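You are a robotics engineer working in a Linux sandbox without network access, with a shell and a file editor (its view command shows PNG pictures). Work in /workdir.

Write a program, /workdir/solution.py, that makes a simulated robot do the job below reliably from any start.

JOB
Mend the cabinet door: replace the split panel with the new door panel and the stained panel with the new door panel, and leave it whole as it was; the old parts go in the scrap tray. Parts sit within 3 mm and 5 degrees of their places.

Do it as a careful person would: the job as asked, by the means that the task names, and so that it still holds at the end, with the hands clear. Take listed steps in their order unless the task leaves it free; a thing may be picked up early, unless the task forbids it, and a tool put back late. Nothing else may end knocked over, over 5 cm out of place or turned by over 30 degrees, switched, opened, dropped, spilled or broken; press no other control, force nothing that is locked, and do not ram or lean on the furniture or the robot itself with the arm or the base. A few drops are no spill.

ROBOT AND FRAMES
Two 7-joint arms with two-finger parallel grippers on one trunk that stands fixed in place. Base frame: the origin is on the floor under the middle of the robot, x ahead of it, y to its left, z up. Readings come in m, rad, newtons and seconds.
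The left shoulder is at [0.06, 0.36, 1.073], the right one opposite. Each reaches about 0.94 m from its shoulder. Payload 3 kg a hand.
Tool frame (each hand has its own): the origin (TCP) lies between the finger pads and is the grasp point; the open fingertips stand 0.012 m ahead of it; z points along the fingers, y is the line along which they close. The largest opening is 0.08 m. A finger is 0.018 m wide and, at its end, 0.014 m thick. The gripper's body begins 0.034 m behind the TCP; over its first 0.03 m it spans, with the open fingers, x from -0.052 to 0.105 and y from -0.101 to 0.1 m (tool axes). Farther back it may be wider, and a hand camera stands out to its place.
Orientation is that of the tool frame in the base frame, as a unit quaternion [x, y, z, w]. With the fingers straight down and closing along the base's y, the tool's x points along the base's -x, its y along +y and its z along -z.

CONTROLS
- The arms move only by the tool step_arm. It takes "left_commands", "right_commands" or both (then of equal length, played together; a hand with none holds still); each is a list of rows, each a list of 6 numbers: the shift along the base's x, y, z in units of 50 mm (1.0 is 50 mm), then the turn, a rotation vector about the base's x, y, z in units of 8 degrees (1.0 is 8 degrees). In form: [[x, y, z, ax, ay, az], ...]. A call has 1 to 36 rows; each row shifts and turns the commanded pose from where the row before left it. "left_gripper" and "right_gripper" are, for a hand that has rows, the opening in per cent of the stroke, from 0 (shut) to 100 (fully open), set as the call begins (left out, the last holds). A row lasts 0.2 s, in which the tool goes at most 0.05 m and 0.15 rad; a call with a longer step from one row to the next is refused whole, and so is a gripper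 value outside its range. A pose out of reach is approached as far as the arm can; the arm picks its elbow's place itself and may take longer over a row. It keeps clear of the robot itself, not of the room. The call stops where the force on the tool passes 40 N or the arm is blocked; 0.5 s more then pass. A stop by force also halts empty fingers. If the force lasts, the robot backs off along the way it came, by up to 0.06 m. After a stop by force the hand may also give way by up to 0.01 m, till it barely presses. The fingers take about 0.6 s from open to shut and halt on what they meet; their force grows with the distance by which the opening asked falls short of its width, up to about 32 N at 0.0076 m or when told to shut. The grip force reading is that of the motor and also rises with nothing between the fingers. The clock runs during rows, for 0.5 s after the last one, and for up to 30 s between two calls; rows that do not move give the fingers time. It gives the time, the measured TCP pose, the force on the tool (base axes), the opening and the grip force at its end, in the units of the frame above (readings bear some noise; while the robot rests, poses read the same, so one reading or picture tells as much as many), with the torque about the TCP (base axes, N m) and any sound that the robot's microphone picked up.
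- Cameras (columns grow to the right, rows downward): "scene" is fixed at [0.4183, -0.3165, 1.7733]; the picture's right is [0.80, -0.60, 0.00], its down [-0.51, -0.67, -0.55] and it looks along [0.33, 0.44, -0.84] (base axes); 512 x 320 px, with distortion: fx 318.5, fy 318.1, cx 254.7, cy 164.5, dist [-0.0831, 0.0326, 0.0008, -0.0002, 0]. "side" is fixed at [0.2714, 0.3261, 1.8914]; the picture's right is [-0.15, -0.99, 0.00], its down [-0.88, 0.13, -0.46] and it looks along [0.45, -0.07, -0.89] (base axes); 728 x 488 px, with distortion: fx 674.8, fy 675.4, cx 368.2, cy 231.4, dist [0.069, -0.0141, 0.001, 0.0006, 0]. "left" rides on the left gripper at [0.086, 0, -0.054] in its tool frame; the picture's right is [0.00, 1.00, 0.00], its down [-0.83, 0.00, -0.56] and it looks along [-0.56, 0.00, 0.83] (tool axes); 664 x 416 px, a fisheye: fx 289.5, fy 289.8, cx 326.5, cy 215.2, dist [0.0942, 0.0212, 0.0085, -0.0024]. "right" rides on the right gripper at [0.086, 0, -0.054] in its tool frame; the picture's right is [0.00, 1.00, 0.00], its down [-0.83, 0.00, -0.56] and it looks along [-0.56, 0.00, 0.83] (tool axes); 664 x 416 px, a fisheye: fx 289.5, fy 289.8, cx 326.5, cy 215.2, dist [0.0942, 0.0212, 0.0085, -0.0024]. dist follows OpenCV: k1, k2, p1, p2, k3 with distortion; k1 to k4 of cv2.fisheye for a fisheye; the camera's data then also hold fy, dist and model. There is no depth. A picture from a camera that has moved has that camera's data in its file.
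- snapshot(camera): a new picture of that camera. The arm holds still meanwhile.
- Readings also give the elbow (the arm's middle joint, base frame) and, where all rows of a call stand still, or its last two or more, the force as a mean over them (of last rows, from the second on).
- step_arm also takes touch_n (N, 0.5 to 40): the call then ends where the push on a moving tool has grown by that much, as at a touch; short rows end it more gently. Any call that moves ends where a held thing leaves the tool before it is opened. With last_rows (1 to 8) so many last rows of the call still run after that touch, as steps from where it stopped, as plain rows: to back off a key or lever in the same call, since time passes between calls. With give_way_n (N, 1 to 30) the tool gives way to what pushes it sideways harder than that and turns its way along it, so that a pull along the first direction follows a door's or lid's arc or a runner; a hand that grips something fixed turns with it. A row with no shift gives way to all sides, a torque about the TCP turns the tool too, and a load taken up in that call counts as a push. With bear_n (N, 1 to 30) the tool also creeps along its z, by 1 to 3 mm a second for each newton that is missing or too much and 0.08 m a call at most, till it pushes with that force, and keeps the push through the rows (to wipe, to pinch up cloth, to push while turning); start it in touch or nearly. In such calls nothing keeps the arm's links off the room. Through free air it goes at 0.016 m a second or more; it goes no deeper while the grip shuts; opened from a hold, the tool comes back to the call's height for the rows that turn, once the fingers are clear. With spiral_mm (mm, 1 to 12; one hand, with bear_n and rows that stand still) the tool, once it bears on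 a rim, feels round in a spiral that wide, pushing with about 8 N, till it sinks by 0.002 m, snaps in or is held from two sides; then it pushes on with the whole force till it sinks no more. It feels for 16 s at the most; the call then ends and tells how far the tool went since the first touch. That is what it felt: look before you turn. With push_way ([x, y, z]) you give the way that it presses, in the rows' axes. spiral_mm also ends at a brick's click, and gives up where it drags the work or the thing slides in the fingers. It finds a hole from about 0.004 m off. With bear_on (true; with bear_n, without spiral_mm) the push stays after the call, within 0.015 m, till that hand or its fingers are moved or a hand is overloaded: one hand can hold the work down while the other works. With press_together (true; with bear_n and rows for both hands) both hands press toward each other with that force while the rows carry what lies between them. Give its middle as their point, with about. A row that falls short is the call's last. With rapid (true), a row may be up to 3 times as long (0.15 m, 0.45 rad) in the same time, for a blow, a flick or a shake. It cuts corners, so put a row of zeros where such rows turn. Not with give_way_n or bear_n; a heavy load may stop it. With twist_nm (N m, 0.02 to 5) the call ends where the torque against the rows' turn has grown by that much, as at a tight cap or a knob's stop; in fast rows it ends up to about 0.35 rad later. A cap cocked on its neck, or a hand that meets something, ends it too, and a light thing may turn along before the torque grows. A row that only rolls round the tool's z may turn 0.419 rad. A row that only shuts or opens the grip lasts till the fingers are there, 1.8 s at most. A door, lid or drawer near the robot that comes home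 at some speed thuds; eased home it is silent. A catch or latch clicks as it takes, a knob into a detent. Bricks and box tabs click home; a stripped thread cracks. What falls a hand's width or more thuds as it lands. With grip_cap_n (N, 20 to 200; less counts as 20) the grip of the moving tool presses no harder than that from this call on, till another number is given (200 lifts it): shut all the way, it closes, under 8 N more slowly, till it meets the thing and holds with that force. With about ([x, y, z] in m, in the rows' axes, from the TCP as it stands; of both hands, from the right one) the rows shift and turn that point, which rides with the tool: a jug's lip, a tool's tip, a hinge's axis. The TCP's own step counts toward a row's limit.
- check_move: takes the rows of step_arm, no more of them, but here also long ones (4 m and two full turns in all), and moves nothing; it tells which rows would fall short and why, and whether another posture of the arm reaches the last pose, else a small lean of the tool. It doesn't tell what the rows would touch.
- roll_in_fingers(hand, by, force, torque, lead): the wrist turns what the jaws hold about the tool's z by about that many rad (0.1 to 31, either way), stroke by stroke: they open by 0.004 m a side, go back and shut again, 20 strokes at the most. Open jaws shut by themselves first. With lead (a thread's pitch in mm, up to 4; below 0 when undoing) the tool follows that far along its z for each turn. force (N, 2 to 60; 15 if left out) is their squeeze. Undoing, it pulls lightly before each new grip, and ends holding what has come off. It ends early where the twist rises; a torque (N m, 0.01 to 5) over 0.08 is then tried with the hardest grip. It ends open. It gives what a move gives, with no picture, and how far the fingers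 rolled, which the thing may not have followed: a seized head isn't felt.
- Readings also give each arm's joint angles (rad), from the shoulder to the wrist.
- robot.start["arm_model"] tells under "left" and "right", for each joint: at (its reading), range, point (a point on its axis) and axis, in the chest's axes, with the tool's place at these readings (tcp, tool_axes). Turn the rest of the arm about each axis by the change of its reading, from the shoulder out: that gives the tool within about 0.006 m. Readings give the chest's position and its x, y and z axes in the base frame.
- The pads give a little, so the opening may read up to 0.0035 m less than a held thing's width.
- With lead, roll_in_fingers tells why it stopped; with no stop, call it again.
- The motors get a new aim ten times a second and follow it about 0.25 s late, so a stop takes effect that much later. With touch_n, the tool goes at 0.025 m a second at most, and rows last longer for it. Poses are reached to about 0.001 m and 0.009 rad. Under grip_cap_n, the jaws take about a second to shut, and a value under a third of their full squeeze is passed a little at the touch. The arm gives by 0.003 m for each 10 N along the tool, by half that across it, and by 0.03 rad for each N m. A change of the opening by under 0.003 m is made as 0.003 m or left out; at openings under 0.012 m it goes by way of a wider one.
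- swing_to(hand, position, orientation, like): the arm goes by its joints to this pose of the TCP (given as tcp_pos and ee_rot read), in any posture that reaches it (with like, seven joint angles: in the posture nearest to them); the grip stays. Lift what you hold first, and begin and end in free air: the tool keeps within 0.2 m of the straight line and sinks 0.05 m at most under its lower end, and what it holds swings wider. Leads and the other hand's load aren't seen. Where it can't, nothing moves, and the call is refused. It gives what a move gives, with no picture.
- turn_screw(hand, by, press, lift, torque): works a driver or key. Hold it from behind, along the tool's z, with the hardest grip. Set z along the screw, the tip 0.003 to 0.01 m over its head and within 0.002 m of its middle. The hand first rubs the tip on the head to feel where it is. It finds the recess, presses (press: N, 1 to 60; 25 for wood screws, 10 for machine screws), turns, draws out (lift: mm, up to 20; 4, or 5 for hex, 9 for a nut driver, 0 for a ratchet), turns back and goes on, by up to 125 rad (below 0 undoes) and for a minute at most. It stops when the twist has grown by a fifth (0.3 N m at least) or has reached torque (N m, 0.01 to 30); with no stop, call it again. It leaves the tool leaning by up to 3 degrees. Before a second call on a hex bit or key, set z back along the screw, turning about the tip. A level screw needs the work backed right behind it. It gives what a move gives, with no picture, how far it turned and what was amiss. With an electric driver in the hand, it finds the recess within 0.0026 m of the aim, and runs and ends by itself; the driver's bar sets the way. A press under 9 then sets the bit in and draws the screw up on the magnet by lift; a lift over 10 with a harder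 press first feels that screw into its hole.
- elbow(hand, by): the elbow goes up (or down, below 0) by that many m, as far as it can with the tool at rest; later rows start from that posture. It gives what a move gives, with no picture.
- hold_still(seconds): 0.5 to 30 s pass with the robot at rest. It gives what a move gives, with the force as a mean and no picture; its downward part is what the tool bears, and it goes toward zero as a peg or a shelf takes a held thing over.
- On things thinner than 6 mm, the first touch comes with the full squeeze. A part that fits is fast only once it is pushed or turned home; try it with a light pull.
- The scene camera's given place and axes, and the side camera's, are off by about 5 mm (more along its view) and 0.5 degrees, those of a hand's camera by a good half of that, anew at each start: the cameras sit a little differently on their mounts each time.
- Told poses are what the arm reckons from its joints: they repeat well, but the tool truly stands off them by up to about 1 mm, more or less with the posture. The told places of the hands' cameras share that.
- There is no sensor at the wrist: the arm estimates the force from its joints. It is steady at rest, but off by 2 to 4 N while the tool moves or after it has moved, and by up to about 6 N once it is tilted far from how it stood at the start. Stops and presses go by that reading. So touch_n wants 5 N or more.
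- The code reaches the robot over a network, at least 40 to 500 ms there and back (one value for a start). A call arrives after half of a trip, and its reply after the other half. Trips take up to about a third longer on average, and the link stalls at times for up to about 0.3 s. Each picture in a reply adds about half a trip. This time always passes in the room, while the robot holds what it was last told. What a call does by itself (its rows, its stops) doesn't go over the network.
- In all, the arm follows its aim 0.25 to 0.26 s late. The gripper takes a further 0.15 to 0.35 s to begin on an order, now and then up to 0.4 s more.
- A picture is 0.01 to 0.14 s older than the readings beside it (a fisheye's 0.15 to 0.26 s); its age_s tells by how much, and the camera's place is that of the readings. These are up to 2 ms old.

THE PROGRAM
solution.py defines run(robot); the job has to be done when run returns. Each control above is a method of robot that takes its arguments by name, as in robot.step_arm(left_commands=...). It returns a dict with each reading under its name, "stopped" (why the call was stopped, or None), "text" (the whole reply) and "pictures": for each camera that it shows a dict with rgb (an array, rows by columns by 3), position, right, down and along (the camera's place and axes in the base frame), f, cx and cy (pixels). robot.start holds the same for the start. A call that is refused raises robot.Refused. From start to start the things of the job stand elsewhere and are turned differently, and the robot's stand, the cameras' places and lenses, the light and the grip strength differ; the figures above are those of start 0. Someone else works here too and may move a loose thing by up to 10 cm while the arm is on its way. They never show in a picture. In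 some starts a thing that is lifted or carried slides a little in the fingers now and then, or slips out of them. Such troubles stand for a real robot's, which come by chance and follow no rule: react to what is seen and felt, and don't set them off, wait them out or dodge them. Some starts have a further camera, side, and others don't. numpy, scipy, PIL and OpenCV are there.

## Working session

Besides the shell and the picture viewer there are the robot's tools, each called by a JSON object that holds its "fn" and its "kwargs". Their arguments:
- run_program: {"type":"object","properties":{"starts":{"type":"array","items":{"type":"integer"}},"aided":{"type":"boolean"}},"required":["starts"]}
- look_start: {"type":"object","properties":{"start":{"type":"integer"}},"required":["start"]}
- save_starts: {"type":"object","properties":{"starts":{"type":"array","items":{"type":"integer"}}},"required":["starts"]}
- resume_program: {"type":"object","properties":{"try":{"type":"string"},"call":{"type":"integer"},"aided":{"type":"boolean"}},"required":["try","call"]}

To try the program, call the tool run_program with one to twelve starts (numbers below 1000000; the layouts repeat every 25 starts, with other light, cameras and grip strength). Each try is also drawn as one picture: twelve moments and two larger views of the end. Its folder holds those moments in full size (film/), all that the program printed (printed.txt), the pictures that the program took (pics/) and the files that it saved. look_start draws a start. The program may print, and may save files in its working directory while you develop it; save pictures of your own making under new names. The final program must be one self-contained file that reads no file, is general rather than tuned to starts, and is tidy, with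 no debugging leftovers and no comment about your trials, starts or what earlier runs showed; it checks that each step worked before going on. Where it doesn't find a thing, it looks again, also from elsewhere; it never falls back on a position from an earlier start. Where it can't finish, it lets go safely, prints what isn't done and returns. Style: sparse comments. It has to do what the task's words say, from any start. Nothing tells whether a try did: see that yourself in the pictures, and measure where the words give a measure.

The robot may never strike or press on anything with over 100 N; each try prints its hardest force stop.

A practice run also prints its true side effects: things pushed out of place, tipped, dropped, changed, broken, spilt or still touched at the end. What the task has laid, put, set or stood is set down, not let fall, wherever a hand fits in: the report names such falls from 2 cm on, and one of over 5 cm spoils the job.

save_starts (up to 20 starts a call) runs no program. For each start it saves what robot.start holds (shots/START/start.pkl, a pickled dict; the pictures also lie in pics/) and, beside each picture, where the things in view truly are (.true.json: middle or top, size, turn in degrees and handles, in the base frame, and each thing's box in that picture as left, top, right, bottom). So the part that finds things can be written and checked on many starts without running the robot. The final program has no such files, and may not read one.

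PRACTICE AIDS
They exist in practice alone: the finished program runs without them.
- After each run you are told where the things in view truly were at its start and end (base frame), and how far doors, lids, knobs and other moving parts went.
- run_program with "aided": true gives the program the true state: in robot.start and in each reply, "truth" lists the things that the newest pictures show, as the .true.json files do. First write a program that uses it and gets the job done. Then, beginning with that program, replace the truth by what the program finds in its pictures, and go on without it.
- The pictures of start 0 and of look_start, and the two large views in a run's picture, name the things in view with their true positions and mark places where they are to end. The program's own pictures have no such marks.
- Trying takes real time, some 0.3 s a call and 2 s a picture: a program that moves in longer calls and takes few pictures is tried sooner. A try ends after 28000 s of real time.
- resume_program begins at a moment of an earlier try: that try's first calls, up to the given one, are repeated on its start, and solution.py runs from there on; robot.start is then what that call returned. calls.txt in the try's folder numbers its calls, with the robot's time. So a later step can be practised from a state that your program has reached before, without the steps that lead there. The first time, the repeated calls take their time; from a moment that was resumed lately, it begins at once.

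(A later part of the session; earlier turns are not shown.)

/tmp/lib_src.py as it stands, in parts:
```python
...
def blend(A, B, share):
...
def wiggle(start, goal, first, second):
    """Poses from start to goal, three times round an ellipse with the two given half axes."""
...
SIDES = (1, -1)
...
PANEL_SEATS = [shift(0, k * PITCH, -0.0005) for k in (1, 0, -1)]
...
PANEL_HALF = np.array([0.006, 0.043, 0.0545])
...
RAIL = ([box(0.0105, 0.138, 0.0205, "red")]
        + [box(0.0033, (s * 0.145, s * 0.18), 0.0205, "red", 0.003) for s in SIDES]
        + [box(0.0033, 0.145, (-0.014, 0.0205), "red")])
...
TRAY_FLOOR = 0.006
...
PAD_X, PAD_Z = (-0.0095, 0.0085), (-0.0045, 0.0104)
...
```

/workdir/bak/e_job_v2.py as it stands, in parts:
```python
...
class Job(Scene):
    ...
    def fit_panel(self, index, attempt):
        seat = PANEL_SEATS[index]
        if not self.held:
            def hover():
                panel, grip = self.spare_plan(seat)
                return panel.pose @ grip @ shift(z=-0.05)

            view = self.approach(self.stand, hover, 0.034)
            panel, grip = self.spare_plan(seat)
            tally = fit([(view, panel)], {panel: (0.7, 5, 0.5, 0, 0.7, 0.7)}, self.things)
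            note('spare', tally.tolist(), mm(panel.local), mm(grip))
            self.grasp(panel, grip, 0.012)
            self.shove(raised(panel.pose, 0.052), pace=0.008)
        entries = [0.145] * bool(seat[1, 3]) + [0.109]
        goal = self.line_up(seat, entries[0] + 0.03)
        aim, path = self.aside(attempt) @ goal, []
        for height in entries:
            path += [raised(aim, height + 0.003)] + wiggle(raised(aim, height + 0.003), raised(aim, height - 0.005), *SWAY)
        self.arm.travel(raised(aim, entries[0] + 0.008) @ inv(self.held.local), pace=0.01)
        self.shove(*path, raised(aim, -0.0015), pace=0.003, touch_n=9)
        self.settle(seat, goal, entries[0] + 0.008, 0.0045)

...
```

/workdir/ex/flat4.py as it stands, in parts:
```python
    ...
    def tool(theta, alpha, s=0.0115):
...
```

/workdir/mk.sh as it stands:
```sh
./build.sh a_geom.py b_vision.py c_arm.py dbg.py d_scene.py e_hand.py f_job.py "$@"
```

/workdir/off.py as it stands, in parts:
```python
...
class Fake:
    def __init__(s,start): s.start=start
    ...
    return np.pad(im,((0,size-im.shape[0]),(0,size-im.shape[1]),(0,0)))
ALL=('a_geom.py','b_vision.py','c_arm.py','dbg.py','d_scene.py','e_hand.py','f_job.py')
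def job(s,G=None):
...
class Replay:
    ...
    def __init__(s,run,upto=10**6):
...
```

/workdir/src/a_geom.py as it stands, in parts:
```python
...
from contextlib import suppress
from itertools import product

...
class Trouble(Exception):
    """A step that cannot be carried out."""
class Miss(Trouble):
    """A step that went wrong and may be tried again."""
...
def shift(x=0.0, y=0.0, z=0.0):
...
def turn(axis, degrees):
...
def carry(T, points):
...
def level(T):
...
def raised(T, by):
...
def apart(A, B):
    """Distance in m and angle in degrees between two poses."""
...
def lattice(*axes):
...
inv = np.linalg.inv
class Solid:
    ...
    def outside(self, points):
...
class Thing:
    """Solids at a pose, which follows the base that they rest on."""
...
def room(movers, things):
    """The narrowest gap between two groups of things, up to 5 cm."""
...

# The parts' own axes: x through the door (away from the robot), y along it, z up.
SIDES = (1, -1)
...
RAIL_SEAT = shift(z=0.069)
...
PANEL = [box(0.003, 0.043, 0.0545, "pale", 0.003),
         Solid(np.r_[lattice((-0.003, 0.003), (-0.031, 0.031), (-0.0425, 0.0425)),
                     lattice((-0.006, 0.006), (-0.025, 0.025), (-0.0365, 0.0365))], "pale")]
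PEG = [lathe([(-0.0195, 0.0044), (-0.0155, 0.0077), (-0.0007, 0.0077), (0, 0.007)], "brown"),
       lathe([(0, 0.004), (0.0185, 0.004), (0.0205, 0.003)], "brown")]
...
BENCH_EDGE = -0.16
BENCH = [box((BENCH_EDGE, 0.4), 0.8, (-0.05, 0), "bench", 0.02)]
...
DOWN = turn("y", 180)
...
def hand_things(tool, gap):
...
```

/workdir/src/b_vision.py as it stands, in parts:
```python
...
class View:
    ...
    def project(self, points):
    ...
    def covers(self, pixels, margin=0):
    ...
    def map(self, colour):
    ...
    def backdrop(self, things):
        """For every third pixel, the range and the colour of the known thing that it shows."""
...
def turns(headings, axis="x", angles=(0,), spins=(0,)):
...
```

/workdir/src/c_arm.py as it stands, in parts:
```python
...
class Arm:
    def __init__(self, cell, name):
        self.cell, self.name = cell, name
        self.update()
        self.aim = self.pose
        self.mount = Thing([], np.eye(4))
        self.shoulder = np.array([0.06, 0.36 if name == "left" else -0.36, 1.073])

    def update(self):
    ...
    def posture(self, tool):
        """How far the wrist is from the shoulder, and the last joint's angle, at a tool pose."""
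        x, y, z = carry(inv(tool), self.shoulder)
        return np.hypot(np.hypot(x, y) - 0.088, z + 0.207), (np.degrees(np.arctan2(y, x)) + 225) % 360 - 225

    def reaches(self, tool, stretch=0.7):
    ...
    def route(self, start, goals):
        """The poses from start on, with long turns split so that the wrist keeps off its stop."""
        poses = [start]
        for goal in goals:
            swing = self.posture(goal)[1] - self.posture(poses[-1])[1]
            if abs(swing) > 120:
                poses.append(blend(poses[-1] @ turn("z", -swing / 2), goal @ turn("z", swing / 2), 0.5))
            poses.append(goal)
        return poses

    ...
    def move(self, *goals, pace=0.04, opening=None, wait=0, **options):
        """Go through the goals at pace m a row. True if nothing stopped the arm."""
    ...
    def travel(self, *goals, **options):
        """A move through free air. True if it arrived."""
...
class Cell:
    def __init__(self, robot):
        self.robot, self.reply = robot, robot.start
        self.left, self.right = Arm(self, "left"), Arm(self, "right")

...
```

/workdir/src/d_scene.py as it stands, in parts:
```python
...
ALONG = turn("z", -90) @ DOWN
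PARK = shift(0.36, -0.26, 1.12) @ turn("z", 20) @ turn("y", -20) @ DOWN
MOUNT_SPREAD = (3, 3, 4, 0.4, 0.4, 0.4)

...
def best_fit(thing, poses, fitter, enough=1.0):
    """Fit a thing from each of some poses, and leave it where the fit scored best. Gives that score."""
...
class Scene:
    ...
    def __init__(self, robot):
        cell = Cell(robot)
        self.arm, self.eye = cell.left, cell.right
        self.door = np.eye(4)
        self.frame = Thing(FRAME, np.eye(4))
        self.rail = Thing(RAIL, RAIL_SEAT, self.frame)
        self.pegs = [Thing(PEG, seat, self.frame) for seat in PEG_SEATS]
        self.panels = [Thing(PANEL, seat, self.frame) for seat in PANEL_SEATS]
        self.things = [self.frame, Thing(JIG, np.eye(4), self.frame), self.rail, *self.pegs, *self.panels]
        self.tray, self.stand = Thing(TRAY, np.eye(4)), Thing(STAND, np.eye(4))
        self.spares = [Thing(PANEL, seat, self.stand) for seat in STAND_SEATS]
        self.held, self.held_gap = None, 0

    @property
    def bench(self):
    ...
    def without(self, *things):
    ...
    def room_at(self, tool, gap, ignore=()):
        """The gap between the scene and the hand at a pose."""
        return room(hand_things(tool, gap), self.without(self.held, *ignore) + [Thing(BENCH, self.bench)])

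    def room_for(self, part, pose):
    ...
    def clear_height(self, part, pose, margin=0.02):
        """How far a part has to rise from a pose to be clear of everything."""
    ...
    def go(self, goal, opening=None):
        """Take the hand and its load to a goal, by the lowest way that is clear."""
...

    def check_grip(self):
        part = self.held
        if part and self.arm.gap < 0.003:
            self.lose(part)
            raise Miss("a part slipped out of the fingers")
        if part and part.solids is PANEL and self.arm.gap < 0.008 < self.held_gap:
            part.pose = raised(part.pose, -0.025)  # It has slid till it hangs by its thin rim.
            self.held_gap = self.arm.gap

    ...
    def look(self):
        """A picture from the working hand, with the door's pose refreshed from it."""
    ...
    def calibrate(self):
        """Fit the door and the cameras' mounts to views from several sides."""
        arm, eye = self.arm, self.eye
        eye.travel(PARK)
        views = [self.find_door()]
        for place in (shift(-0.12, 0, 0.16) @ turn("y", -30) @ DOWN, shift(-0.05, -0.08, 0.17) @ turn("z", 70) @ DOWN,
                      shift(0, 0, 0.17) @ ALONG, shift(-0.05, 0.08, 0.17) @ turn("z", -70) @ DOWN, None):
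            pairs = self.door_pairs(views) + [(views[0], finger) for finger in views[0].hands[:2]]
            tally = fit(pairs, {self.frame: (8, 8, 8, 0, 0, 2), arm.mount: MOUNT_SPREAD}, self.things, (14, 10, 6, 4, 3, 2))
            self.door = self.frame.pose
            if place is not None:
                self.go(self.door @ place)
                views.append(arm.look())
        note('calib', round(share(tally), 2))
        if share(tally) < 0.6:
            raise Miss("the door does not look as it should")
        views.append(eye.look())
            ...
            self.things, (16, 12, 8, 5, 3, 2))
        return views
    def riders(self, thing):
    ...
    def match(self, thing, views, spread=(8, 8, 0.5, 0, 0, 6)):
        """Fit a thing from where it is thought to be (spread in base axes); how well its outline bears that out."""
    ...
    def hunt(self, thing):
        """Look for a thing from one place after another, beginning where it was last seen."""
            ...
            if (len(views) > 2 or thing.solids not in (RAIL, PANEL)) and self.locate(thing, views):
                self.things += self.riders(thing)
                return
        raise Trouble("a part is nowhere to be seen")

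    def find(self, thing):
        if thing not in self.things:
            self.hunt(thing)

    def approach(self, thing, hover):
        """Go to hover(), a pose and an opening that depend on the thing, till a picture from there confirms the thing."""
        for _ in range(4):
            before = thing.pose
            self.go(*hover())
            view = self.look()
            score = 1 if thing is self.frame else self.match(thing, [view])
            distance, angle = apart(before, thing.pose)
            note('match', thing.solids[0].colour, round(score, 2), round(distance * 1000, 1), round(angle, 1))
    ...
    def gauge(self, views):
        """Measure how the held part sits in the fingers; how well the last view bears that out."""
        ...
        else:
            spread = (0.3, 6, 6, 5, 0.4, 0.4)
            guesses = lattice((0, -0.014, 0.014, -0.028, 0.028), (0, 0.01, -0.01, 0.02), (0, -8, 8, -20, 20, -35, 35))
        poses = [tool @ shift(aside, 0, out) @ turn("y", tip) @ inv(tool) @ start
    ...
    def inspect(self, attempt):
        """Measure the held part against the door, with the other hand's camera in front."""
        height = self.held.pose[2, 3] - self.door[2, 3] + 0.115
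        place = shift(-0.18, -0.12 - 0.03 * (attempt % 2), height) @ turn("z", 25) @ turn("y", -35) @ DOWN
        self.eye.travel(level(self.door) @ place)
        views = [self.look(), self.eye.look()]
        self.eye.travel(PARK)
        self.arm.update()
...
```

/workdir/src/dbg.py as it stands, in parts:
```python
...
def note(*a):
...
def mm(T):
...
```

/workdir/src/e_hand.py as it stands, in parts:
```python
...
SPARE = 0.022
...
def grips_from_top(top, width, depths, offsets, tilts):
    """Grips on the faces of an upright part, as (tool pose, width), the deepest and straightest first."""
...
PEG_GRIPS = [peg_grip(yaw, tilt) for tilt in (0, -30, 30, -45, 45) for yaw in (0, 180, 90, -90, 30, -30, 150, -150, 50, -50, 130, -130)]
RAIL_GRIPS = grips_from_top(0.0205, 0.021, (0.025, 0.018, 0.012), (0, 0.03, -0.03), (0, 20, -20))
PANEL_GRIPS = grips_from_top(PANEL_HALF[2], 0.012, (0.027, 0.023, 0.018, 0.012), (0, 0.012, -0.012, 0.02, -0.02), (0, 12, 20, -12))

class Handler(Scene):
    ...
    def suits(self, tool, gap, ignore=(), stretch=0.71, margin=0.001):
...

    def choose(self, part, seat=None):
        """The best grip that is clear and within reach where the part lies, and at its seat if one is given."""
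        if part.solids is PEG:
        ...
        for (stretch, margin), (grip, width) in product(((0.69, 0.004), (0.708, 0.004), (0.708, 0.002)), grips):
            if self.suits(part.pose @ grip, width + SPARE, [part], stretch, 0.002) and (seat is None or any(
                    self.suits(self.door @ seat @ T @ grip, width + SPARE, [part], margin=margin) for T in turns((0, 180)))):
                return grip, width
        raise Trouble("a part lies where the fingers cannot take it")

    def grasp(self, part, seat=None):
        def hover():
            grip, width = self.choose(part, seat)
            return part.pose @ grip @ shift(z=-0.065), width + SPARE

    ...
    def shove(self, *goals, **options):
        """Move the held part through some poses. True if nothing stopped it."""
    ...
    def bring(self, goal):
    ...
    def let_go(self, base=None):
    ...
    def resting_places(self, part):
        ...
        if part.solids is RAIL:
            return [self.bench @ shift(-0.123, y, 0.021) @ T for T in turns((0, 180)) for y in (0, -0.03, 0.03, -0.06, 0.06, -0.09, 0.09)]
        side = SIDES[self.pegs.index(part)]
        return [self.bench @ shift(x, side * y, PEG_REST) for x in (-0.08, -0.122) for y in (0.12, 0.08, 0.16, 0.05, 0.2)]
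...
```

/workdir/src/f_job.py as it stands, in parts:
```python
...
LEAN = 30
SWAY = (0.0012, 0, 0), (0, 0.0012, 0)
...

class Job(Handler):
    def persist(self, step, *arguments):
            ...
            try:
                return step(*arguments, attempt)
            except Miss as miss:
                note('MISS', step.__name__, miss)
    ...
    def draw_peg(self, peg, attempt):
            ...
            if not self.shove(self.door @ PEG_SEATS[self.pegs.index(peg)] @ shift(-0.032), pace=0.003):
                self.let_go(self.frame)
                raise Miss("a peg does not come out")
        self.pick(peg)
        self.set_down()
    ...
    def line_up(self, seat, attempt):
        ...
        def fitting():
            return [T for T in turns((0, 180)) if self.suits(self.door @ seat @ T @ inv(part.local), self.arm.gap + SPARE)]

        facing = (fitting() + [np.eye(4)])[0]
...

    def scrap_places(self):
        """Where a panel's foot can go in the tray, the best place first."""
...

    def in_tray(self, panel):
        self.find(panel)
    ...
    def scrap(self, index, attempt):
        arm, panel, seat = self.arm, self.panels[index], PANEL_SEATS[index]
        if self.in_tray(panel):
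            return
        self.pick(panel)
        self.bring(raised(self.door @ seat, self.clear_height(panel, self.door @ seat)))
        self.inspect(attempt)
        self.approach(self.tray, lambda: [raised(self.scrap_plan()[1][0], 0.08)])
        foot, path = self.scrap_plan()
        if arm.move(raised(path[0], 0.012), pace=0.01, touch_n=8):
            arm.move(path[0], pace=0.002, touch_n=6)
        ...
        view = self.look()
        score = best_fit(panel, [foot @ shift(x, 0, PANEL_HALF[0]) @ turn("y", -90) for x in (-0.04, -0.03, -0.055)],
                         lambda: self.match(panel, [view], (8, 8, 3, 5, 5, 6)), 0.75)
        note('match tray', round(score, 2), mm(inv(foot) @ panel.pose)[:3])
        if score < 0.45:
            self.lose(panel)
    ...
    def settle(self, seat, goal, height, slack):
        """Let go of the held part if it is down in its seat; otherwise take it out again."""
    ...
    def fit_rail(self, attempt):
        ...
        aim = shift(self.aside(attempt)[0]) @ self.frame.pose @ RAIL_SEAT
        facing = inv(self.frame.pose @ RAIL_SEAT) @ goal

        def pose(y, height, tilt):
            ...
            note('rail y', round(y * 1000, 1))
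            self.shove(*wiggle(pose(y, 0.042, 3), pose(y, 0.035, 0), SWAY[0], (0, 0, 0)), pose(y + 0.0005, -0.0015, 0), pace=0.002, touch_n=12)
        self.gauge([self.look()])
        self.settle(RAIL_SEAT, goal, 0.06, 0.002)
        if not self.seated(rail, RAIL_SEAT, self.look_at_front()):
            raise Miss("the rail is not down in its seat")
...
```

View /workdir/v/a.png

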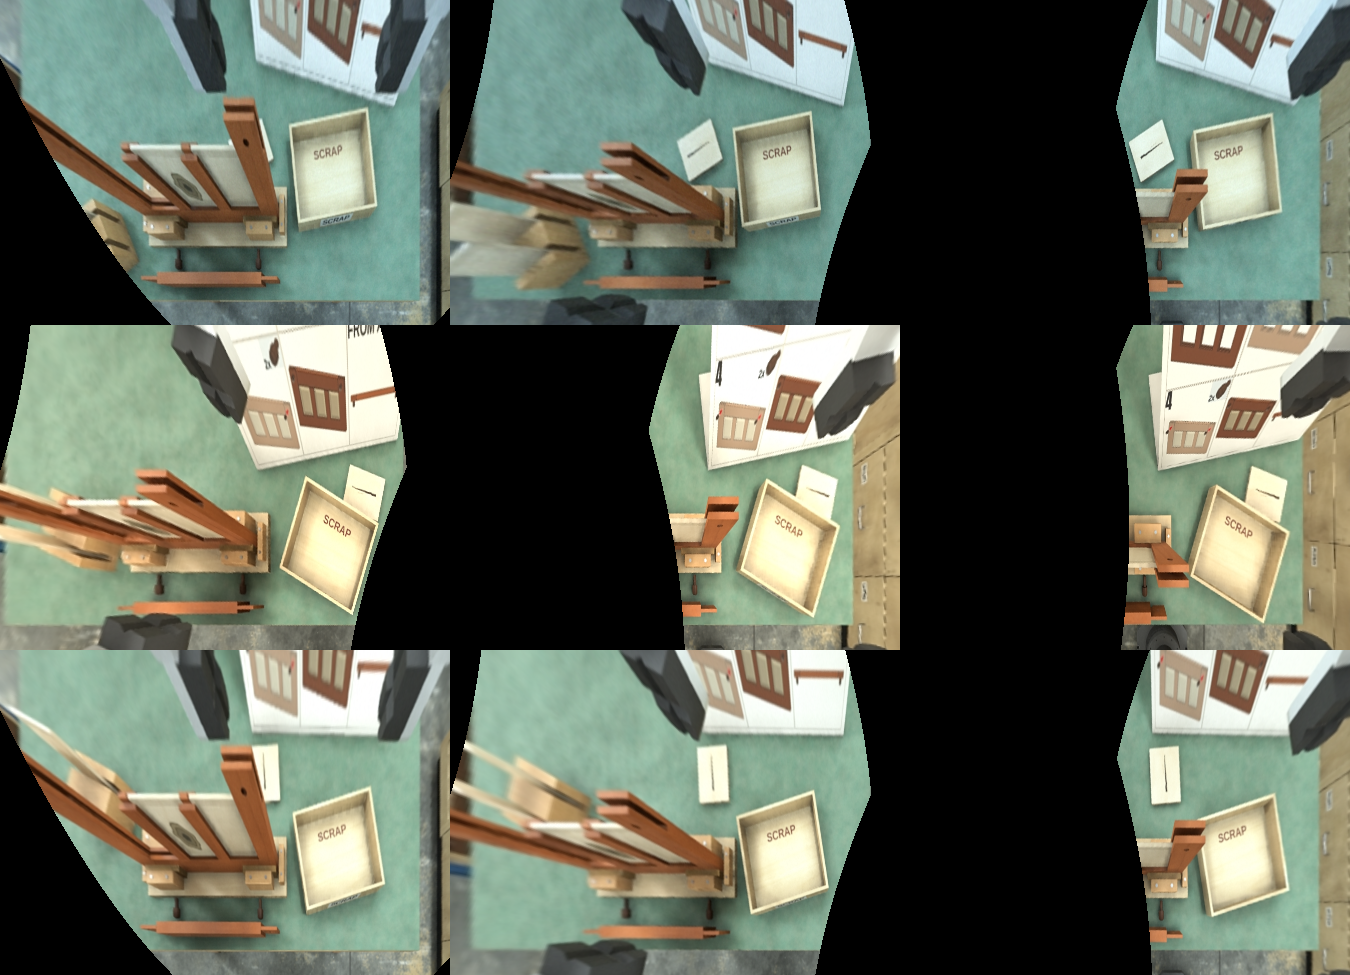

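```bash
cd /workdir
cat > clean.sh <<'E'
#!/bin/bash
# final build: no dbg, no notes
cd /workdir/src; cat a_geom.py b_vision.py c_arm.py d_scene.py e_hand.py e2_fallen.py f_job.py | grep -v '^\s*note(' > ../solution.py; python3 -m py_compile ../solution.py; grep -n 'note(\|mm(' ../solution.py; wc -l ../solution.py
E
chmod +x clean.sh
echo './build.sh a_geom.py b_vision.py c_arm.py dbg.py d_scene.py e_hand.py e2_fallen.py f_job.py "$@"' > mk.sh
sed -i "s/'e_hand.py','f_job.py')/'e_hand.py','e2_fallen.py','f_job.py')/" off.py
python3 - <<'E'
import re
def sub(f,a,b,n=1):
    s=open('src/'+f).read(); assert s.count(a)>=1,(f,a); assert n!=1 or s.count(a)==1,(f,a,s.count(a)); open('src/'+f,'w').write(s.replace(a,b))
sub('a_geom.py','from itertools import product','from heapq import heappop, heappush\nfrom itertools import product, takewhile')
sub('a_geom.py','''# The parts' own axes''','''def room_among(things, points):
    return min(s.outside(carry(inv(t.pose), points)).min(initial=0.05) for t in things for s in t.solids)


# The parts' own axes''')
# arms
sub('c_arm.py','''    def __init__(self, cell, name):
        self.cell, self.name = cell, name
''','''    def __init__(self, cell, name, side):
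        self.cell, self.name, self.side = cell, name, side
''')
sub('c_arm.py','''np.array([0.06, 0.36 if name == "left" else -0.36, 1.073])
''','''np.array([0.06, side * 0.36, 1.073])
        self.park = shift(0.36, side * 0.26, 1.12) @ turn("z", -side * 20) @ turn("y", -20) @ DOWN
''')
sub('c_arm.py','(np.degrees(np.arctan2(y, x)) + 225)','(self.side * np.degrees(np.arctan2(y, x)) + 225)')
sub('c_arm.py','swing = self.posture(goal)[1] - self.posture(poses[-1])[1]','swing = self.side * (self.posture(goal)[1] - self.posture(poses[-1])[1])')
sub('c_arm.py','Arm(self, "left"), Arm(self, "right")','Arm(self, "left", 1), Arm(self, "right", -1)')
sub('d_scene.py','''PARK = shift(0.36, -0.26, 1.12) @ turn("z", 20) @ turn("y", -20) @ DOWN
''','')
sub('d_scene.py','        eye.travel(PARK)\n        views = [self.find','        eye.travel(eye.park)\n        views = [self.find')
sub('d_scene.py','self.eye.travel(PARK)','self.eye.travel(self.eye.park)')
sub('d_scene.py','''        cell = Cell(robot)
        self.arm, self.eye = cell.left, cell.right
''','''        self.cell = Cell(robot)
        self.arm, self.eye = self.cell.left, self.cell.right
''')
sub('d_scene.py','''        self.held, self.held_gap = None, 0
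''','''        self.held, self.held_gap = None, 0
        self.clutter = np.zeros((0, 3))
''')
sub('d_scene.py','''        return room(hand_things(tool, gap), self.without(self.held, *ignore) + [Thing(BENCH, self.bench)])
''','''        return room(hand_things(tool, gap), self.without(self.held, *ignore) + [Thing(BENCH, self.bench)])
''')
sub('d_scene.py','''    def check_grip(self):''','''    def work_with(self, arm):
        if arm is not self.arm:
            self.go(self.arm.park, 0.08)
            self.arm, self.eye = arm, self.arm

    def check_grip(self):''')
sub('d_scene.py','''                self.things += self.riders(thing)
                return
        raise Trouble("a part is nowhere to be seen")
''','''                self.things += self.riders(thing)
                return self.map_clutter(views)
        raise Trouble("a part is nowhere to be seen")

    def map_clutter(self, views):
        """Note where the bench ends or something unknown stands on it."""
        spots = carry(self.bench, lattice(np.arange(BENCH_EDGE + 0.02, 0.4, 0.015), np.arange(-0.8, 0.8, 0.015), 0))
        exposed, bare = np.zeros((2, len(spots)), bool)
        for view in views:
            pixels = view.project(spots)
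            u, v = np.clip(pixels.round(), 0, view.size - 1).astype(int).T
            seen = view.covers(pixels) & np.isinf(minimum_filter(view.backdrop(self.things)[0], 7)[v // 3, u // 3])
            exposed |= seen
            bare |= view.covers(pixels) & (view.map("bench")[v, u] > 0.3)
        self.clutter = np.concatenate([spots[exposed & ~bare] + [0, 0, z] for z in (0.006, 0.04, 0.08)])
''')
E
cat > src/e2_fallen.py <<'E'


# ---------------------------------------------------------------- parts that have fallen flat

def leaning(y, z, degrees):
    return shift(0, y, z) @ turn("x", degrees) @ DOWN


# Tool poses over a lying panel. One finger holds a long edge down while the other prises the opposite edge up;
# then the hand rights itself, and the panel comes to stand between the fingers.
HINGE = shift(0, -0.043, -0.006)
PRISE = [HINGE @ turn("x", angle) @ inv(HINGE) @ leaning(0.006, 0.015, -3.3) for angle in np.linspace(0, 40, 8)]
RIGHT = [leaning(*step) for step in ((-0.025, 0.056, 39), (-0.03, 0.063, 35), (-0.033, 0.067, 25), (-0.035, 0.069, 12),
                                     (-0.036, 0.069, -2), (-0.034, 0.059, -6))]
SCOOPED = RIGHT[-1] @ shift(z=0.016) @ turn("x", 90) @ turn("y", 90)
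PRESSES = [shift(z=0.0105 * np.cos(tip) + 0.009 * np.sin(tip)) @ turn("z", yaw) @ turn("y", np.degrees(tip)) @ DOWN
           for tip in np.radians([0, 20, 35]) for yaw in range(0, 360, 30)]
PRESS_GAP = 0.02


class Retriever(Handler):
    """Getting hold of parts that have fallen flat."""

    def thickness(self, part):
        return 0.012 if part.solids is PANEL else 0.021

    def footprint(self, pose):
        """Axes on the bench under a lying part, with x along the part's z."""
        pose = pose @ turn("z", 180 * (pose[2, 0] > 0)) @ turn("y", -90)
        return raised(level(pose), self.bench[2, 3] - pose[2, 3])

    def flattened(self, part, pose):
        return self.footprint(pose) @ shift(z=self.thickness(part) / 2) @ turn("y", 90)

    def free(self, arm, part, tool, gap, margin):
        """Whether a hand can work at a pose close to the bench."""
        hand = hand_things(tool, gap)
        return (arm.reaches(tool, 0.712 - margin) and arm.reaches(raised(tool, 0.05), 0.712 - margin)
                and room_among(hand, self.clutter) > margin and room(hand, self.without(part)) > margin)

    def scoops(self, arm, panel, pose, margin):
        """The ways to scoop a lying panel up: the tool poses, and the panel's pose at their end."""
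        for offset, edge, spin in product((0, 0.022, -0.022), turns((0, 180)), turns((0, 180))):
            axes = self.footprint(pose) @ edge
            path = [axes @ shift(offset) @ T @ spin for T in PRISE + RIGHT]
            if all(self.free(arm, panel, path[k], gap, margin) for k, gap in ((0, 0.08), (7, 0.06), (10, 0.02), (13, 0.02))):
                yield path, axes @ SCOOPED

    def takeable(self, arm, part, pose, margin):
        if part.solids is PANEL:
            return any(self.scoops(arm, part, pose, margin))
        return any(self.free(arm, part, pose @ turn("z", 180) @ grip, width + SPARE, margin) and self.facings(RAIL_SEAT, grip, width)
                   for grip, width in EDGE_GRIPS)

    def pressing(self, part, pose, press):
        """The tool pose with the fingertips on the middle of a lying part."""
        return raised(self.footprint(pose), pose[2, 3] - self.bench[2, 3] + self.thickness(part) / 2) @ press

    def way_out(self, part, arms):
        """An arm, and the shortest way over the bench to where the part lies flat and that arm can take it."""
        start, flat = part.pose, self.lies_flat(part)
        step, twists = (0.02, (-1, 0, 1)) if part.solids is PANEL else (0.01, (0,))
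        queue, ways = [(2 * k, (k, 0, 0, 0), None, -1) for k in range(len(arms))], {None: []}
        while queue:
            cost, node, parent, least = heappop(queue)
            if node in ways:
                continue
            arm, (k, x, y, twist) = arms[node[0]], node
            pose = shift(*start[:3, 3] + [step * x, step * y, 0]) @ turn("z", 20 * twist) @ shift(*-start[:3, 3]) @ start
            gap = min(self.room_for(part, pose), room_among([Thing(part.solids, pose)], self.clutter))
            if gap < least or parent and carry(inv(self.bench), pose[:3, 3])[0] < BENCH_EDGE + 0.025:
                continue
            ways[node] = ways[parent] + [pose]
            if not any(self.free(arm, part, self.pressing(part, pose, press), PRESS_GAP, 0.004) for press in PRESSES):
                continue
            if parent and (self.takeable(arm, part, pose, 0.009) if flat else self.room_for(part, self.flattened(part, pose)) > 0.006):
                return arm, ways[node]
            for dx, dy, turned in product((-1, 0, 1), (-1, 0, 1), twists):
                if abs(twist + turned) < 6:
                    heappush(queue, (cost + np.linalg.norm((dx, dy, turned)), (k, x + dx, y + dy, twist + turned), node,
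                                     min(0.004, gap - 0.0005)))
        raise Trouble("a fallen part is out of reach")

    def lies_flat(self, part):
        return abs(part.pose[2, 0]) > 0.99 and part.pose[2, 3] < self.bench[2, 3] + self.thickness(part) / 2 + 0.005

    def drag(self, part, arm, way):
        """Press on a lying part and slide it as far along its way as one hold allows."""
        def stretch(press):
            return list(takewhile(lambda tool: self.free(arm, part, tool, PRESS_GAP, 0.004),
                                  (self.pressing(part, pose, press) for pose in way)))

        press = max(PRESSES, key=lambda press: len(stretch(press)))
        path = stretch(press)
        note('locate drag', arm.name, len(way), len(path), mm(inv(DOWN) @ press), mm(self.footprint(way[0])), mm(self.footprint(way[len(path) - 1])))
        self.work_with(arm)
        self.approach(part, lambda: (raised(self.pressing(part, part.pose, press), 0.05), PRESS_GAP))
        first = self.pressing(part, part.pose, press)
        if apart(first, path[0])[0] > 0.015:
            return
        arm.travel(raised(first, 0.015), pace=0.01)
        arm.move(raised(first, -0.006), pace=0.002, touch_n=7)
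        part.local = inv(arm.pose) @ part.pose
        arm.move(*[raised(tool, arm.aim[2, 3] - tool[2, 3]) for tool in path[1:]], pace=0.006, wait=1, bear_n=10, push_way=[0, 0, -1])
        part.pose, arm.aim = self.flattened(part, arm.pose @ part.local), arm.pose
        arm.travel(raised(arm.aim, 0.05), pace=0.01)
        if self.match(part, [self.look()], (8, 8, 3, 3, 3, 8)) < 0.58:
            self.hunt(part)

    def scoop(self, panel, arm):
        """Raise a lying panel on to a long edge, and take it by the other one."""
        def plan():
            for margin in 0.006, 0.002:
                for found in self.scoops(arm, panel, panel.pose, margin):
                    return found
            raise Miss("there is no room to scoop a panel up")

        self.work_with(arm)
        self.approach(panel, lambda: (raised(plan()[0][0], 0.05), 0.08))
        path, standing = plan()
        note('locate scoop', arm.name, mm(path[0]))
        arm.travel(raised(path[0], 0.02), pace=0.01, grip_cap_n=20)
        if (arm.move(path[0], pace=0.002, wait=1) and arm.move(opening=0, wait=6)
                and arm.move(*path[1:len(PRISE)], pace=0.002) and arm.gap > 0.02):
            arm.move(*path[len(PRISE):-1], pace=0.0015, wait=1)
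        if 0.003 < arm.gap < 0.02:
            arm.grip(0.022)
            arm.move(path[-1], pace=0.003)
            arm.move(opening=0, wait=5, grip_cap_n=200)
            if abs(arm.gap - 0.012) < 0.003:
                panel.base, panel.local, self.held, self.held_gap = arm, inv(path[-1]) @ standing, panel, arm.gap
                self.shove(raised(panel.pose, 0.03), pace=0.006)
                return
        arm.move(opening=0.08, wait=4, grip_cap_n=200)
        arm.travel(raised(arm.aim, 0.05), pace=0.01)
        raise Miss("a lying panel did not come up")

    def retrieve(self, part, seat):
        """Scoop a fallen panel up, or bring a fallen rail to where it can be gripped."""
        arms = [self.cell.left] + [self.cell.right] * (part in self.panels)
        for _ in range(8):
            if self.held or self.choose(part, seat):
                return
            able = [arm for arm in arms if part.solids is PANEL and self.lies_flat(part) and self.takeable(arm, part, part.pose, 0.004)]
            if able:
                self.scoop(part, able[0])
            else:
                self.drag(part, *self.way_out(part, arms))

    def pick(self, part, seat=None):
        self.find(part)
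        if part.base is None and part.solids is not PEG:
            self.retrieve(part, seat)
        super().pick(part, seat)
E
```

```text
(no output)
```

```bash
cd /workdir && cat > sub.py <<'E'
def sub(f,a,b):
    s=open('/workdir/src/'+f).read(); assert s.count(a)==1,(f,a,s.count(a)); open('/workdir/src/'+f,'w').write(s.replace(a,b))
E
python3 - <<'E'
from sub import sub
f='e_hand.py'
sub(f,'''RAIL_GRIPS = grips_from_top(0.0205, 0.021, (0.025, 0.018, 0.012), (0, 0.03, -0.03), (0, 20, -20))
''','''EDGE_GRIPS = [(turn("y", 90) @ grip, width) for grip, width in grips_from_top(0.0105, 0.041, [0.007], (0, 0.015, -0.015), [0])]
RAIL_GRIPS = grips_from_top(0.0205, 0.021, (0.025, 0.018, 0.012), (0, 0.03, -0.03), (0, 20, -20)) + EDGE_GRIPS
''')
sub(f,'''    def choose(self, part, seat=None):
        """The best grip that is clear and within reach where the part lies, and at its seat if one is given."""''','''    def facings(self, part, seat, grip, width, margin=0.001):
        """The ways round in which a grip lets the hand take a part to its seat."""
        seat = raised(self.door @ seat, 0.04 * (width > 0.03))  # Under a rail's edge a finger needs room.
        return [T for T in turns((0, 180)) if self.suits(seat @ T @ grip, width + SPARE, [part], margin=margin)]

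    def choose(self, part, seat=None):
        """The best grip, if any, that is clear and within reach where the part lies, and at its seat if one is given."""''')
sub(f,'''            if self.suits(part.pose @ grip, width + SPARE, [part], stretch, 0.002) and (seat is None or any(
                    self.suits(self.door @ seat @ T @ grip, width + SPARE, [part], margin=margin) for T in turns((0, 180)))):
                return grip, width
        raise Trouble("a part lies where the fingers cannot take it")

    def grasp(self, part, seat=None):
        def hover():
            grip, width = self.choose(part, seat)
''','''            if (self.suits(part.pose @ grip, width + SPARE, [part], stretch, 0.002)
                    and (seat is None or self.facings(part, seat, grip, width, margin))):
                return grip, width
        return None

    def grasp(self, part, seat=None):
        def plan():
            choice = self.choose(part, seat)
            if not choice:
                raise Miss("a part lies where the fingers cannot take it")
            return choice

        def hover():
            grip, width = plan()
''')
sub(f,'''        grip, width = self.choose(part, seat)
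        tool = part.pose @ grip''','''        grip, width = plan()
        tool = part.pose @ grip''')
sub(f,'''            return [self.bench @ shift(-0.123, y, 0.021) @ T for T in turns((0, 180)) for y in (0, -0.03, 0.03, -0.06, 0.06, -0.09, 0.09)]
''','''            stance = shift(z=0.021) if self.arm.gap < 0.03 else shift(z=0.0105) @ turn("y", -90)
            return [self.bench @ shift(-0.123, y) @ T @ stance for T in turns((0, 180)) for y in (0, -0.03, 0.03, -0.06, 0.06, -0.09, 0.09)]
''')
f='d_scene.py'
sub(f,'''            spread = (0.3, 6, 6, 5, 0.4, 0.4)
''','''            pinched = abs(part.local[1, :3]) > 0.7
            spread = np.r_[np.where(pinched, 0.3, 6), np.where(pinched, 5, 0.4)]
''')
sub(f,'''        place = shift(-0.18, -0.12 - 0.03 * (attempt % 2), height) @ turn("z", 25) @ turn("y", -35) @ DOWN
''','''        y, yaw = (-0.12, 25) if self.arm.pose[2, 2] < -0.5 else (-0.28, 50)
        place = shift(-0.18, y - 0.03 * (attempt % 2), height) @ turn("z", yaw) @ turn("y", -35) @ DOWN
''')
f='f_job.py'
sub(f,'class Job(Handler):','class Job(Retriever):')
sub(f,'''            try:
                return step(*arguments, attempt)''','''            try:
                if not self.held:
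                    self.work_with(self.cell.left)
                return step(*arguments, attempt)''')
sub(f,'''            return [T for T in turns((0, 180)) if self.suits(self.door @ seat @ T @ inv(part.local), self.arm.gap + SPARE)]
''','''            return self.facings(part, seat, inv(part.local), self.arm.gap)
''')
s=open('src/f_job.py').read()
a=s.index('    def scrap_places(self):'); b=s.index('    def in_tray(self')
s=s[:a]+'''    def scrap_places(self, half):
        """Where the foot of a panel with these half sizes can go in the tray, the best place first."""
        tray = self.tray.pose @ turn("z", 180 * (self.tray.pose[0, 0] < 0))
        taken = np.array([carry(inv(tray), p.pose[:3, 3])[1] for p in self.panels if p.base is self.tray])
        rows = sorted((0.047, 0, -0.047, 0.024, -0.024), key=lambda y: np.maximum(0, 0.09 - abs(y - taken)).sum())
        for yaw, y, x in product((0, -10, -20, 10, 20), rows, (0.066, 0.058, 0.035)):
            foot = shift(x, y, TRAY_FLOOR + 0.012 * any(abs(y - taken) < 0.042 + half[1])) @ turn("z", yaw)
            if (abs(carry(foot, lattice((0, -2 * half[2] - 0.01), (-half[1], half[1]), 0))) < (0.082, 0.095, 1)).all():
                yield tray @ foot

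    def lay_down_path(self, foot, local, height, low):
        """Tool poses: with the panel leaning on its foot, then as the open lower finger lets it sink."""
        path = [foot @ shift(z=0.002) @ turn("y", -LEAN) @ shift(z=height / 2) @ inv(local)]
        start = inv(foot) @ path[0]
        ledge = carry(start, [0, 0.04 * np.sign(-start[0, 1]), PAD_Z[0]])
        radius, first = np.hypot(ledge[0], ledge[2]), np.arctan2(-ledge[0], ledge[2])
        for angle in np.linspace(first, np.arccos(low / radius), 4)[1:]:
            path.append(foot @ shift(-radius * np.sin(angle) - ledge[0], 0, radius * np.cos(angle) - ledge[2]) @ start)
        pivot = foot @ shift(-radius * np.sin(angle), 0, radius * np.cos(angle))
        overhang = max(height - radius, 0)
        return path + [pivot @ shift(-0.013 - overhang, 0, 0.002) @ turn("y", 7) @ inv(pivot) @ path[-1]]

    def scrap_plan(self):
        """The tool's path that lays the held panel in the tray, and where the panel will then lie."""
        twist = turn("x", 90 * self.crosswise())
        half = abs(twist[:3, :3]) @ PANEL_HALF
        local = min((self.held.local @ twist @ T for T in turns((0, 180), "x", (0, 180))), key=lambda T: T[2, 2] - self.arm.side * T[0, 1])
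        for stretch, low, foot in product((0.7, 0.71), (0.029, 0.033, 0.04, 0.05), list(self.scrap_places(half))):
            path = self.lay_down_path(foot, local, 2 * half[2], low)
            if (all(self.arm.reaches(T, stretch) for T in path + [raised(path[0], 0.08)])
                    and all(self.room_at(T, 0.08, ignore=self.panels) > 0.002 for T in path)):
                note('locate scrap', low, mm(inv(self.tray.pose) @ foot), stretch)
                return path, foot @ shift(0.0145 - half[2], 0, PANEL_HALF[0]) @ turn("y", -90) @ twist
        raise Trouble("the scrap tray is out of reach")

'''+s[b:]
open('src/f_job.py','w').write(s)
sub(f,'''        arm, panel, seat = self.arm, self.panels[index], PANEL_SEATS[index]
        if self.in_tray(panel):
            return
        self.pick(panel)
        self.bring(raised(self.door @ seat, self.clear_height(panel, self.door @ seat)))
        self.inspect(attempt)
        self.approach(self.tray, lambda: [raised(self.scrap_plan()[1][0], 0.08)])
        foot, path = self.scrap_plan()
''','''        panel, seat = self.panels[index], PANEL_SEATS[index]
        if self.in_tray(panel):
            return
        self.pick(panel)
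        if not self.crosswise():
            self.bring(raised(self.door @ seat, self.clear_height(panel, self.door @ seat)))
            self.inspect(attempt)
        self.approach(self.tray, lambda: [raised(self.scrap_plan()[0][0], 0.08)])
        arm, (path, lying) = self.arm, self.scrap_plan()
''')
sub(f,'''        score = best_fit(panel, [foot @ shift(x, 0, PANEL_HALF[0]) @ turn("y", -90) for x in (-0.04, -0.03, -0.055)],
                         lambda: self.match(panel, [view], (8, 8, 3, 5, 5, 6)), 0.75)
        note('match tray', round(score, 2), mm(inv(foot) @ panel.pose)[:3])
''','''        score = best_fit(panel, [shift(x) @ lying for x in (0, 0.01, -0.015)], lambda: self.match(panel, [view], (8, 8, 3, 5, 5, 6)), 0.75)
        note('match tray', round(score, 2), mm(inv(lying) @ panel.pose))
''')
sub(f,'''        facing = inv(self.frame.pose @ RAIL_SEAT) @ goal
''','''        facing, short = inv(self.frame.pose @ RAIL_SEAT) @ goal, 0.028 * (self.arm.gap > 0.03)
''')
sub(f,'''            self.shove(*wiggle(pose(y, 0.042, 3), pose(y, 0.035, 0), SWAY[0], (0, 0, 0)), pose(y + 0.0005, -0.0015, 0), pace=0.002, touch_n=12)
        self.gauge([self.look()])
        self.settle(RAIL_SEAT, goal, 0.06, 0.002)
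''','''            self.shove(*wiggle(pose(y, 0.042, 3), pose(y, 0.035, 0), SWAY[0], (0, 0, 0)), pose(y + 0.0005, short - 0.0015, 0),
                       pace=0.002, touch_n=12)
        self.gauge([self.look()])
        self.settle(RAIL_SEAT, raised(goal, short), 0.06 - short, 0.002)
''')
sub(f,'''        self.let_go(self.frame)
        part.local = seat
''','''        if self.arm.gap > 0.03:  # The lower fingertip lets the rail down in front of the panels.
            self.arm.grip(self.arm.gap + 0.008)
            back = self.arm.aim @ shift(z=-0.014)
            self.arm.move(back, raised(back, -0.018), pace=0.003, touch_n=8)
        self.let_go(self.frame)
        part.local = seat
''')
f='e2_fallen.py'
sub(f,'''        return any(self.free(arm, part, pose @ turn("z", 180) @ grip, width + SPARE, margin) and self.facings(RAIL_SEAT, grip, width)
                   for grip, width in EDGE_GRIPS)
''','''        return any(self.free(arm, part, self.flattened(part, pose) @ turn("z", 180) @ grip, width + SPARE, margin)
                   and self.facings(part, RAIL_SEAT, grip, width) for grip, width in EDGE_GRIPS)
''')
s=open('src/'+f).read()
a=s.index('    def retrieve(self')
s=s[:a]+'''    def crosswise(self):
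        """Whether the held panel is held by a long edge."""
        return abs(self.held.local[2, 1]) > 0.8

    def swings(self, panel, seat):
        """Tool poses that stand a panel on its long edge near the bench's front, and then go round to its short edge."""
        spots = [self.bench @ shift(BENCH_EDGE + 0.075, y) @ turn("z", yaw) for y in np.arange(0.44, -0.3, -0.03) for yaw in (0, 180)]
        for spot, (grip, width), twin in product(spots, PANEL_GRIPS, turns((0, 180), "x", (0, 180))):
            held = inv(panel.local @ twin)
            pose = spot @ shift(z=PANEL_HALF[1]) @ turn("z", 90) @ turn("x", -90 * np.sign(held[1, 2]))
            first, last = pose @ held, pose @ grip
            corner = shift(*last[:3, 3] - first[:3, 3]) @ first
            if (held[0, 1] * grip[0, 1] > 0 and last[2, 3] - pose[2, 3] > 0.019 and grip[2, 3] > 0.031 and last[0, 2] > 0.7 and last[2, 2] < 0.01
                    and self.room_for(panel, pose) > 0.02 and self.facings(panel, seat, grip, width, 0.003)
                    and all(self.suits(T, 0.022, stretch=0.7, margin=0.004) for T in (first, blend(corner, last, 0.5), last))):
                yield first, corner, last, grip

    def turn_upright(self, panel, seat):
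        for first, corner, last, grip in self.swings(panel, seat):
            note('locate swing', mm(first), mm(last), mm(grip @ inv(ALONG)))
            self.go(raised(first, 0.02))
            self.arm.move(raised(first, -0.008), pace=0.002, touch_n=6)
            self.check_grip()
            self.arm.grip(0.02)
            self.arm.move(corner, pace=0.005)
            self.arm.travel(last)
            self.arm.grip(0)
            panel.local, self.held_gap = inv(grip), self.arm.gap
            self.shove(raised(panel.pose, 0.04), pace=0.006)
            return
        raise Trouble("there is no free place to turn a panel round")

    def find_groove(self, rail):
        """Tell a lying rail's lower edge by the notches beside its tenons."""
        vote = 0
        for end in SIDES:
            hovers = [self.footprint(rail.pose) @ shift(0, end * 0.13, z) @ T @ DOWN for z in (0.08, 0.14, 0.22) for T in turns((0, 180))]
            for tool in [T for T in hovers if self.suits(T, 0.08, margin=0.01)][:1]:
                self.go(tool, 0.08)
                view = self.look()
                self.match(rail, [view])
                red = 2 * cv2.resize(view.map("red"), None, None, 1, 1)[1::3, 1::3] - 1
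                for sign, twin in zip(SIDES, turns([0], "x", (0, 180))):
                    shown = view.backdrop(self.without(rail) + [Thing(RAIL, rail.pose @ twin)])[1] == "red"
                    vote += sign * np.sum(red * shown[:red.shape[0], :red.shape[1]])
                note('locate groove', round(vote, 1))
        rail.pose = rail.pose @ turn("x", 180 * (vote < 0))

    def retrieve(self, part, seat):
        """Scoop a fallen panel up, or bring a fallen rail to where it can be gripped."""
        arms = [self.cell.left] + [self.cell.right] * (part in self.panels)
        for _ in range(8):
            if self.lies_flat(part):
                part.pose = self.flattened(part, part.pose)
            if part.solids is RAIL and abs(part.pose[2, 2]) < 0.7:
                self.find_groove(part)
            if self.choose(part, seat):
                return
            for arm in arms:
                if part.solids is PANEL and self.lies_flat(part) and self.takeable(arm, part, part.pose, 0.004):
                    return self.scoop(part, arm)
            self.drag(part, *self.way_out(part, arms))

    def pick(self, part, seat=None):
        self.find(part)
        if part.base is None and part.solids is not PEG:
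            self.retrieve(part, seat)
        super().pick(part, seat)
        if part in self.spares and self.crosswise():
            self.turn_upright(part, seat)
'''
open('src/'+f,'w').write(s)
E
./mk.sh; cat /tmp/t16.py
```

```text
import sys,time; sys.path.insert(0,'/workdir')
from off import *
G=None
def gs(g): m=mm(g@inv(ALONG)); R=(g@inv(ALONG))[:3,:3]; return 'd%.0f y%.0f t%.0f %s'%(54.5-m[2],m[1],np.degrees(np.arcsin(R[1,2])),'F' if R[0,0]<0 else '')
for s in range(25):
    G,J=job(s,G); globals().update({k:v for k,v in G.items() if not k.startswith('__')})
    out=[]; t0=time.time()
    if s==0: print(mm(J.choose(J.rail)[0]), mm(J.choose(J.pegs[0])[0]), J.clear_height(J.rail,J.rail.pose))
    J.rail.base=None; J.rail.pose=J.bench@shift(-.123,0,.021)
    for g,y in zip(J.pegs,(.12,-.12)): g.base=None; g.pose=J.bench@shift(-.08,y,.0074)
    for i,q in zip((0,1),sorted(J.spares,key=lambda p:p.pose[0,3])):
        p=J.panels[i]; grip,w=J.choose(p)
        if s==0: out.append(gs(grip))
        p.base,p.local,J.held=J.arm,inv(grip),p
        try:
            foot,path=J.scrap_plan(); out.append('tray%s'%mm(inv(J.tray.pose)@foot)[[0,1,5]].round().astype(int)+' low %.0f'%(1000*(path[-2][2,3]-foot[2,3])))
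            p.base=J.tray; p.pose=foot @ shift(-PANEL_HALF[2], 0, PANEL_HALF[0]) @ turn("y", -90)
        except Trouble as t: out.append('FAIL'); p.base=J.tray; p.pose=J.tray.pose
        J.held=None
        try:
            g,w=J.choose(q,PANEL_SEATS[i]); out.append(gs(g)+' %.3f'%J.arm.posture(q.pose@g)[0]); q.base=J.frame; q.local=PANEL_SEATS[i]
        except Trouble as t: out.append('FAIL')
    if s==0: print(mm(J.choose(J.rail,RAIL_SEAT)[0])); J.rail.pose=J.door@RAIL_SEAT; print(mm(J.choose(J.pegs[0])[0]))
    print(s,' | '.join(out),'%.1fs'%(time.time()-t0))
```

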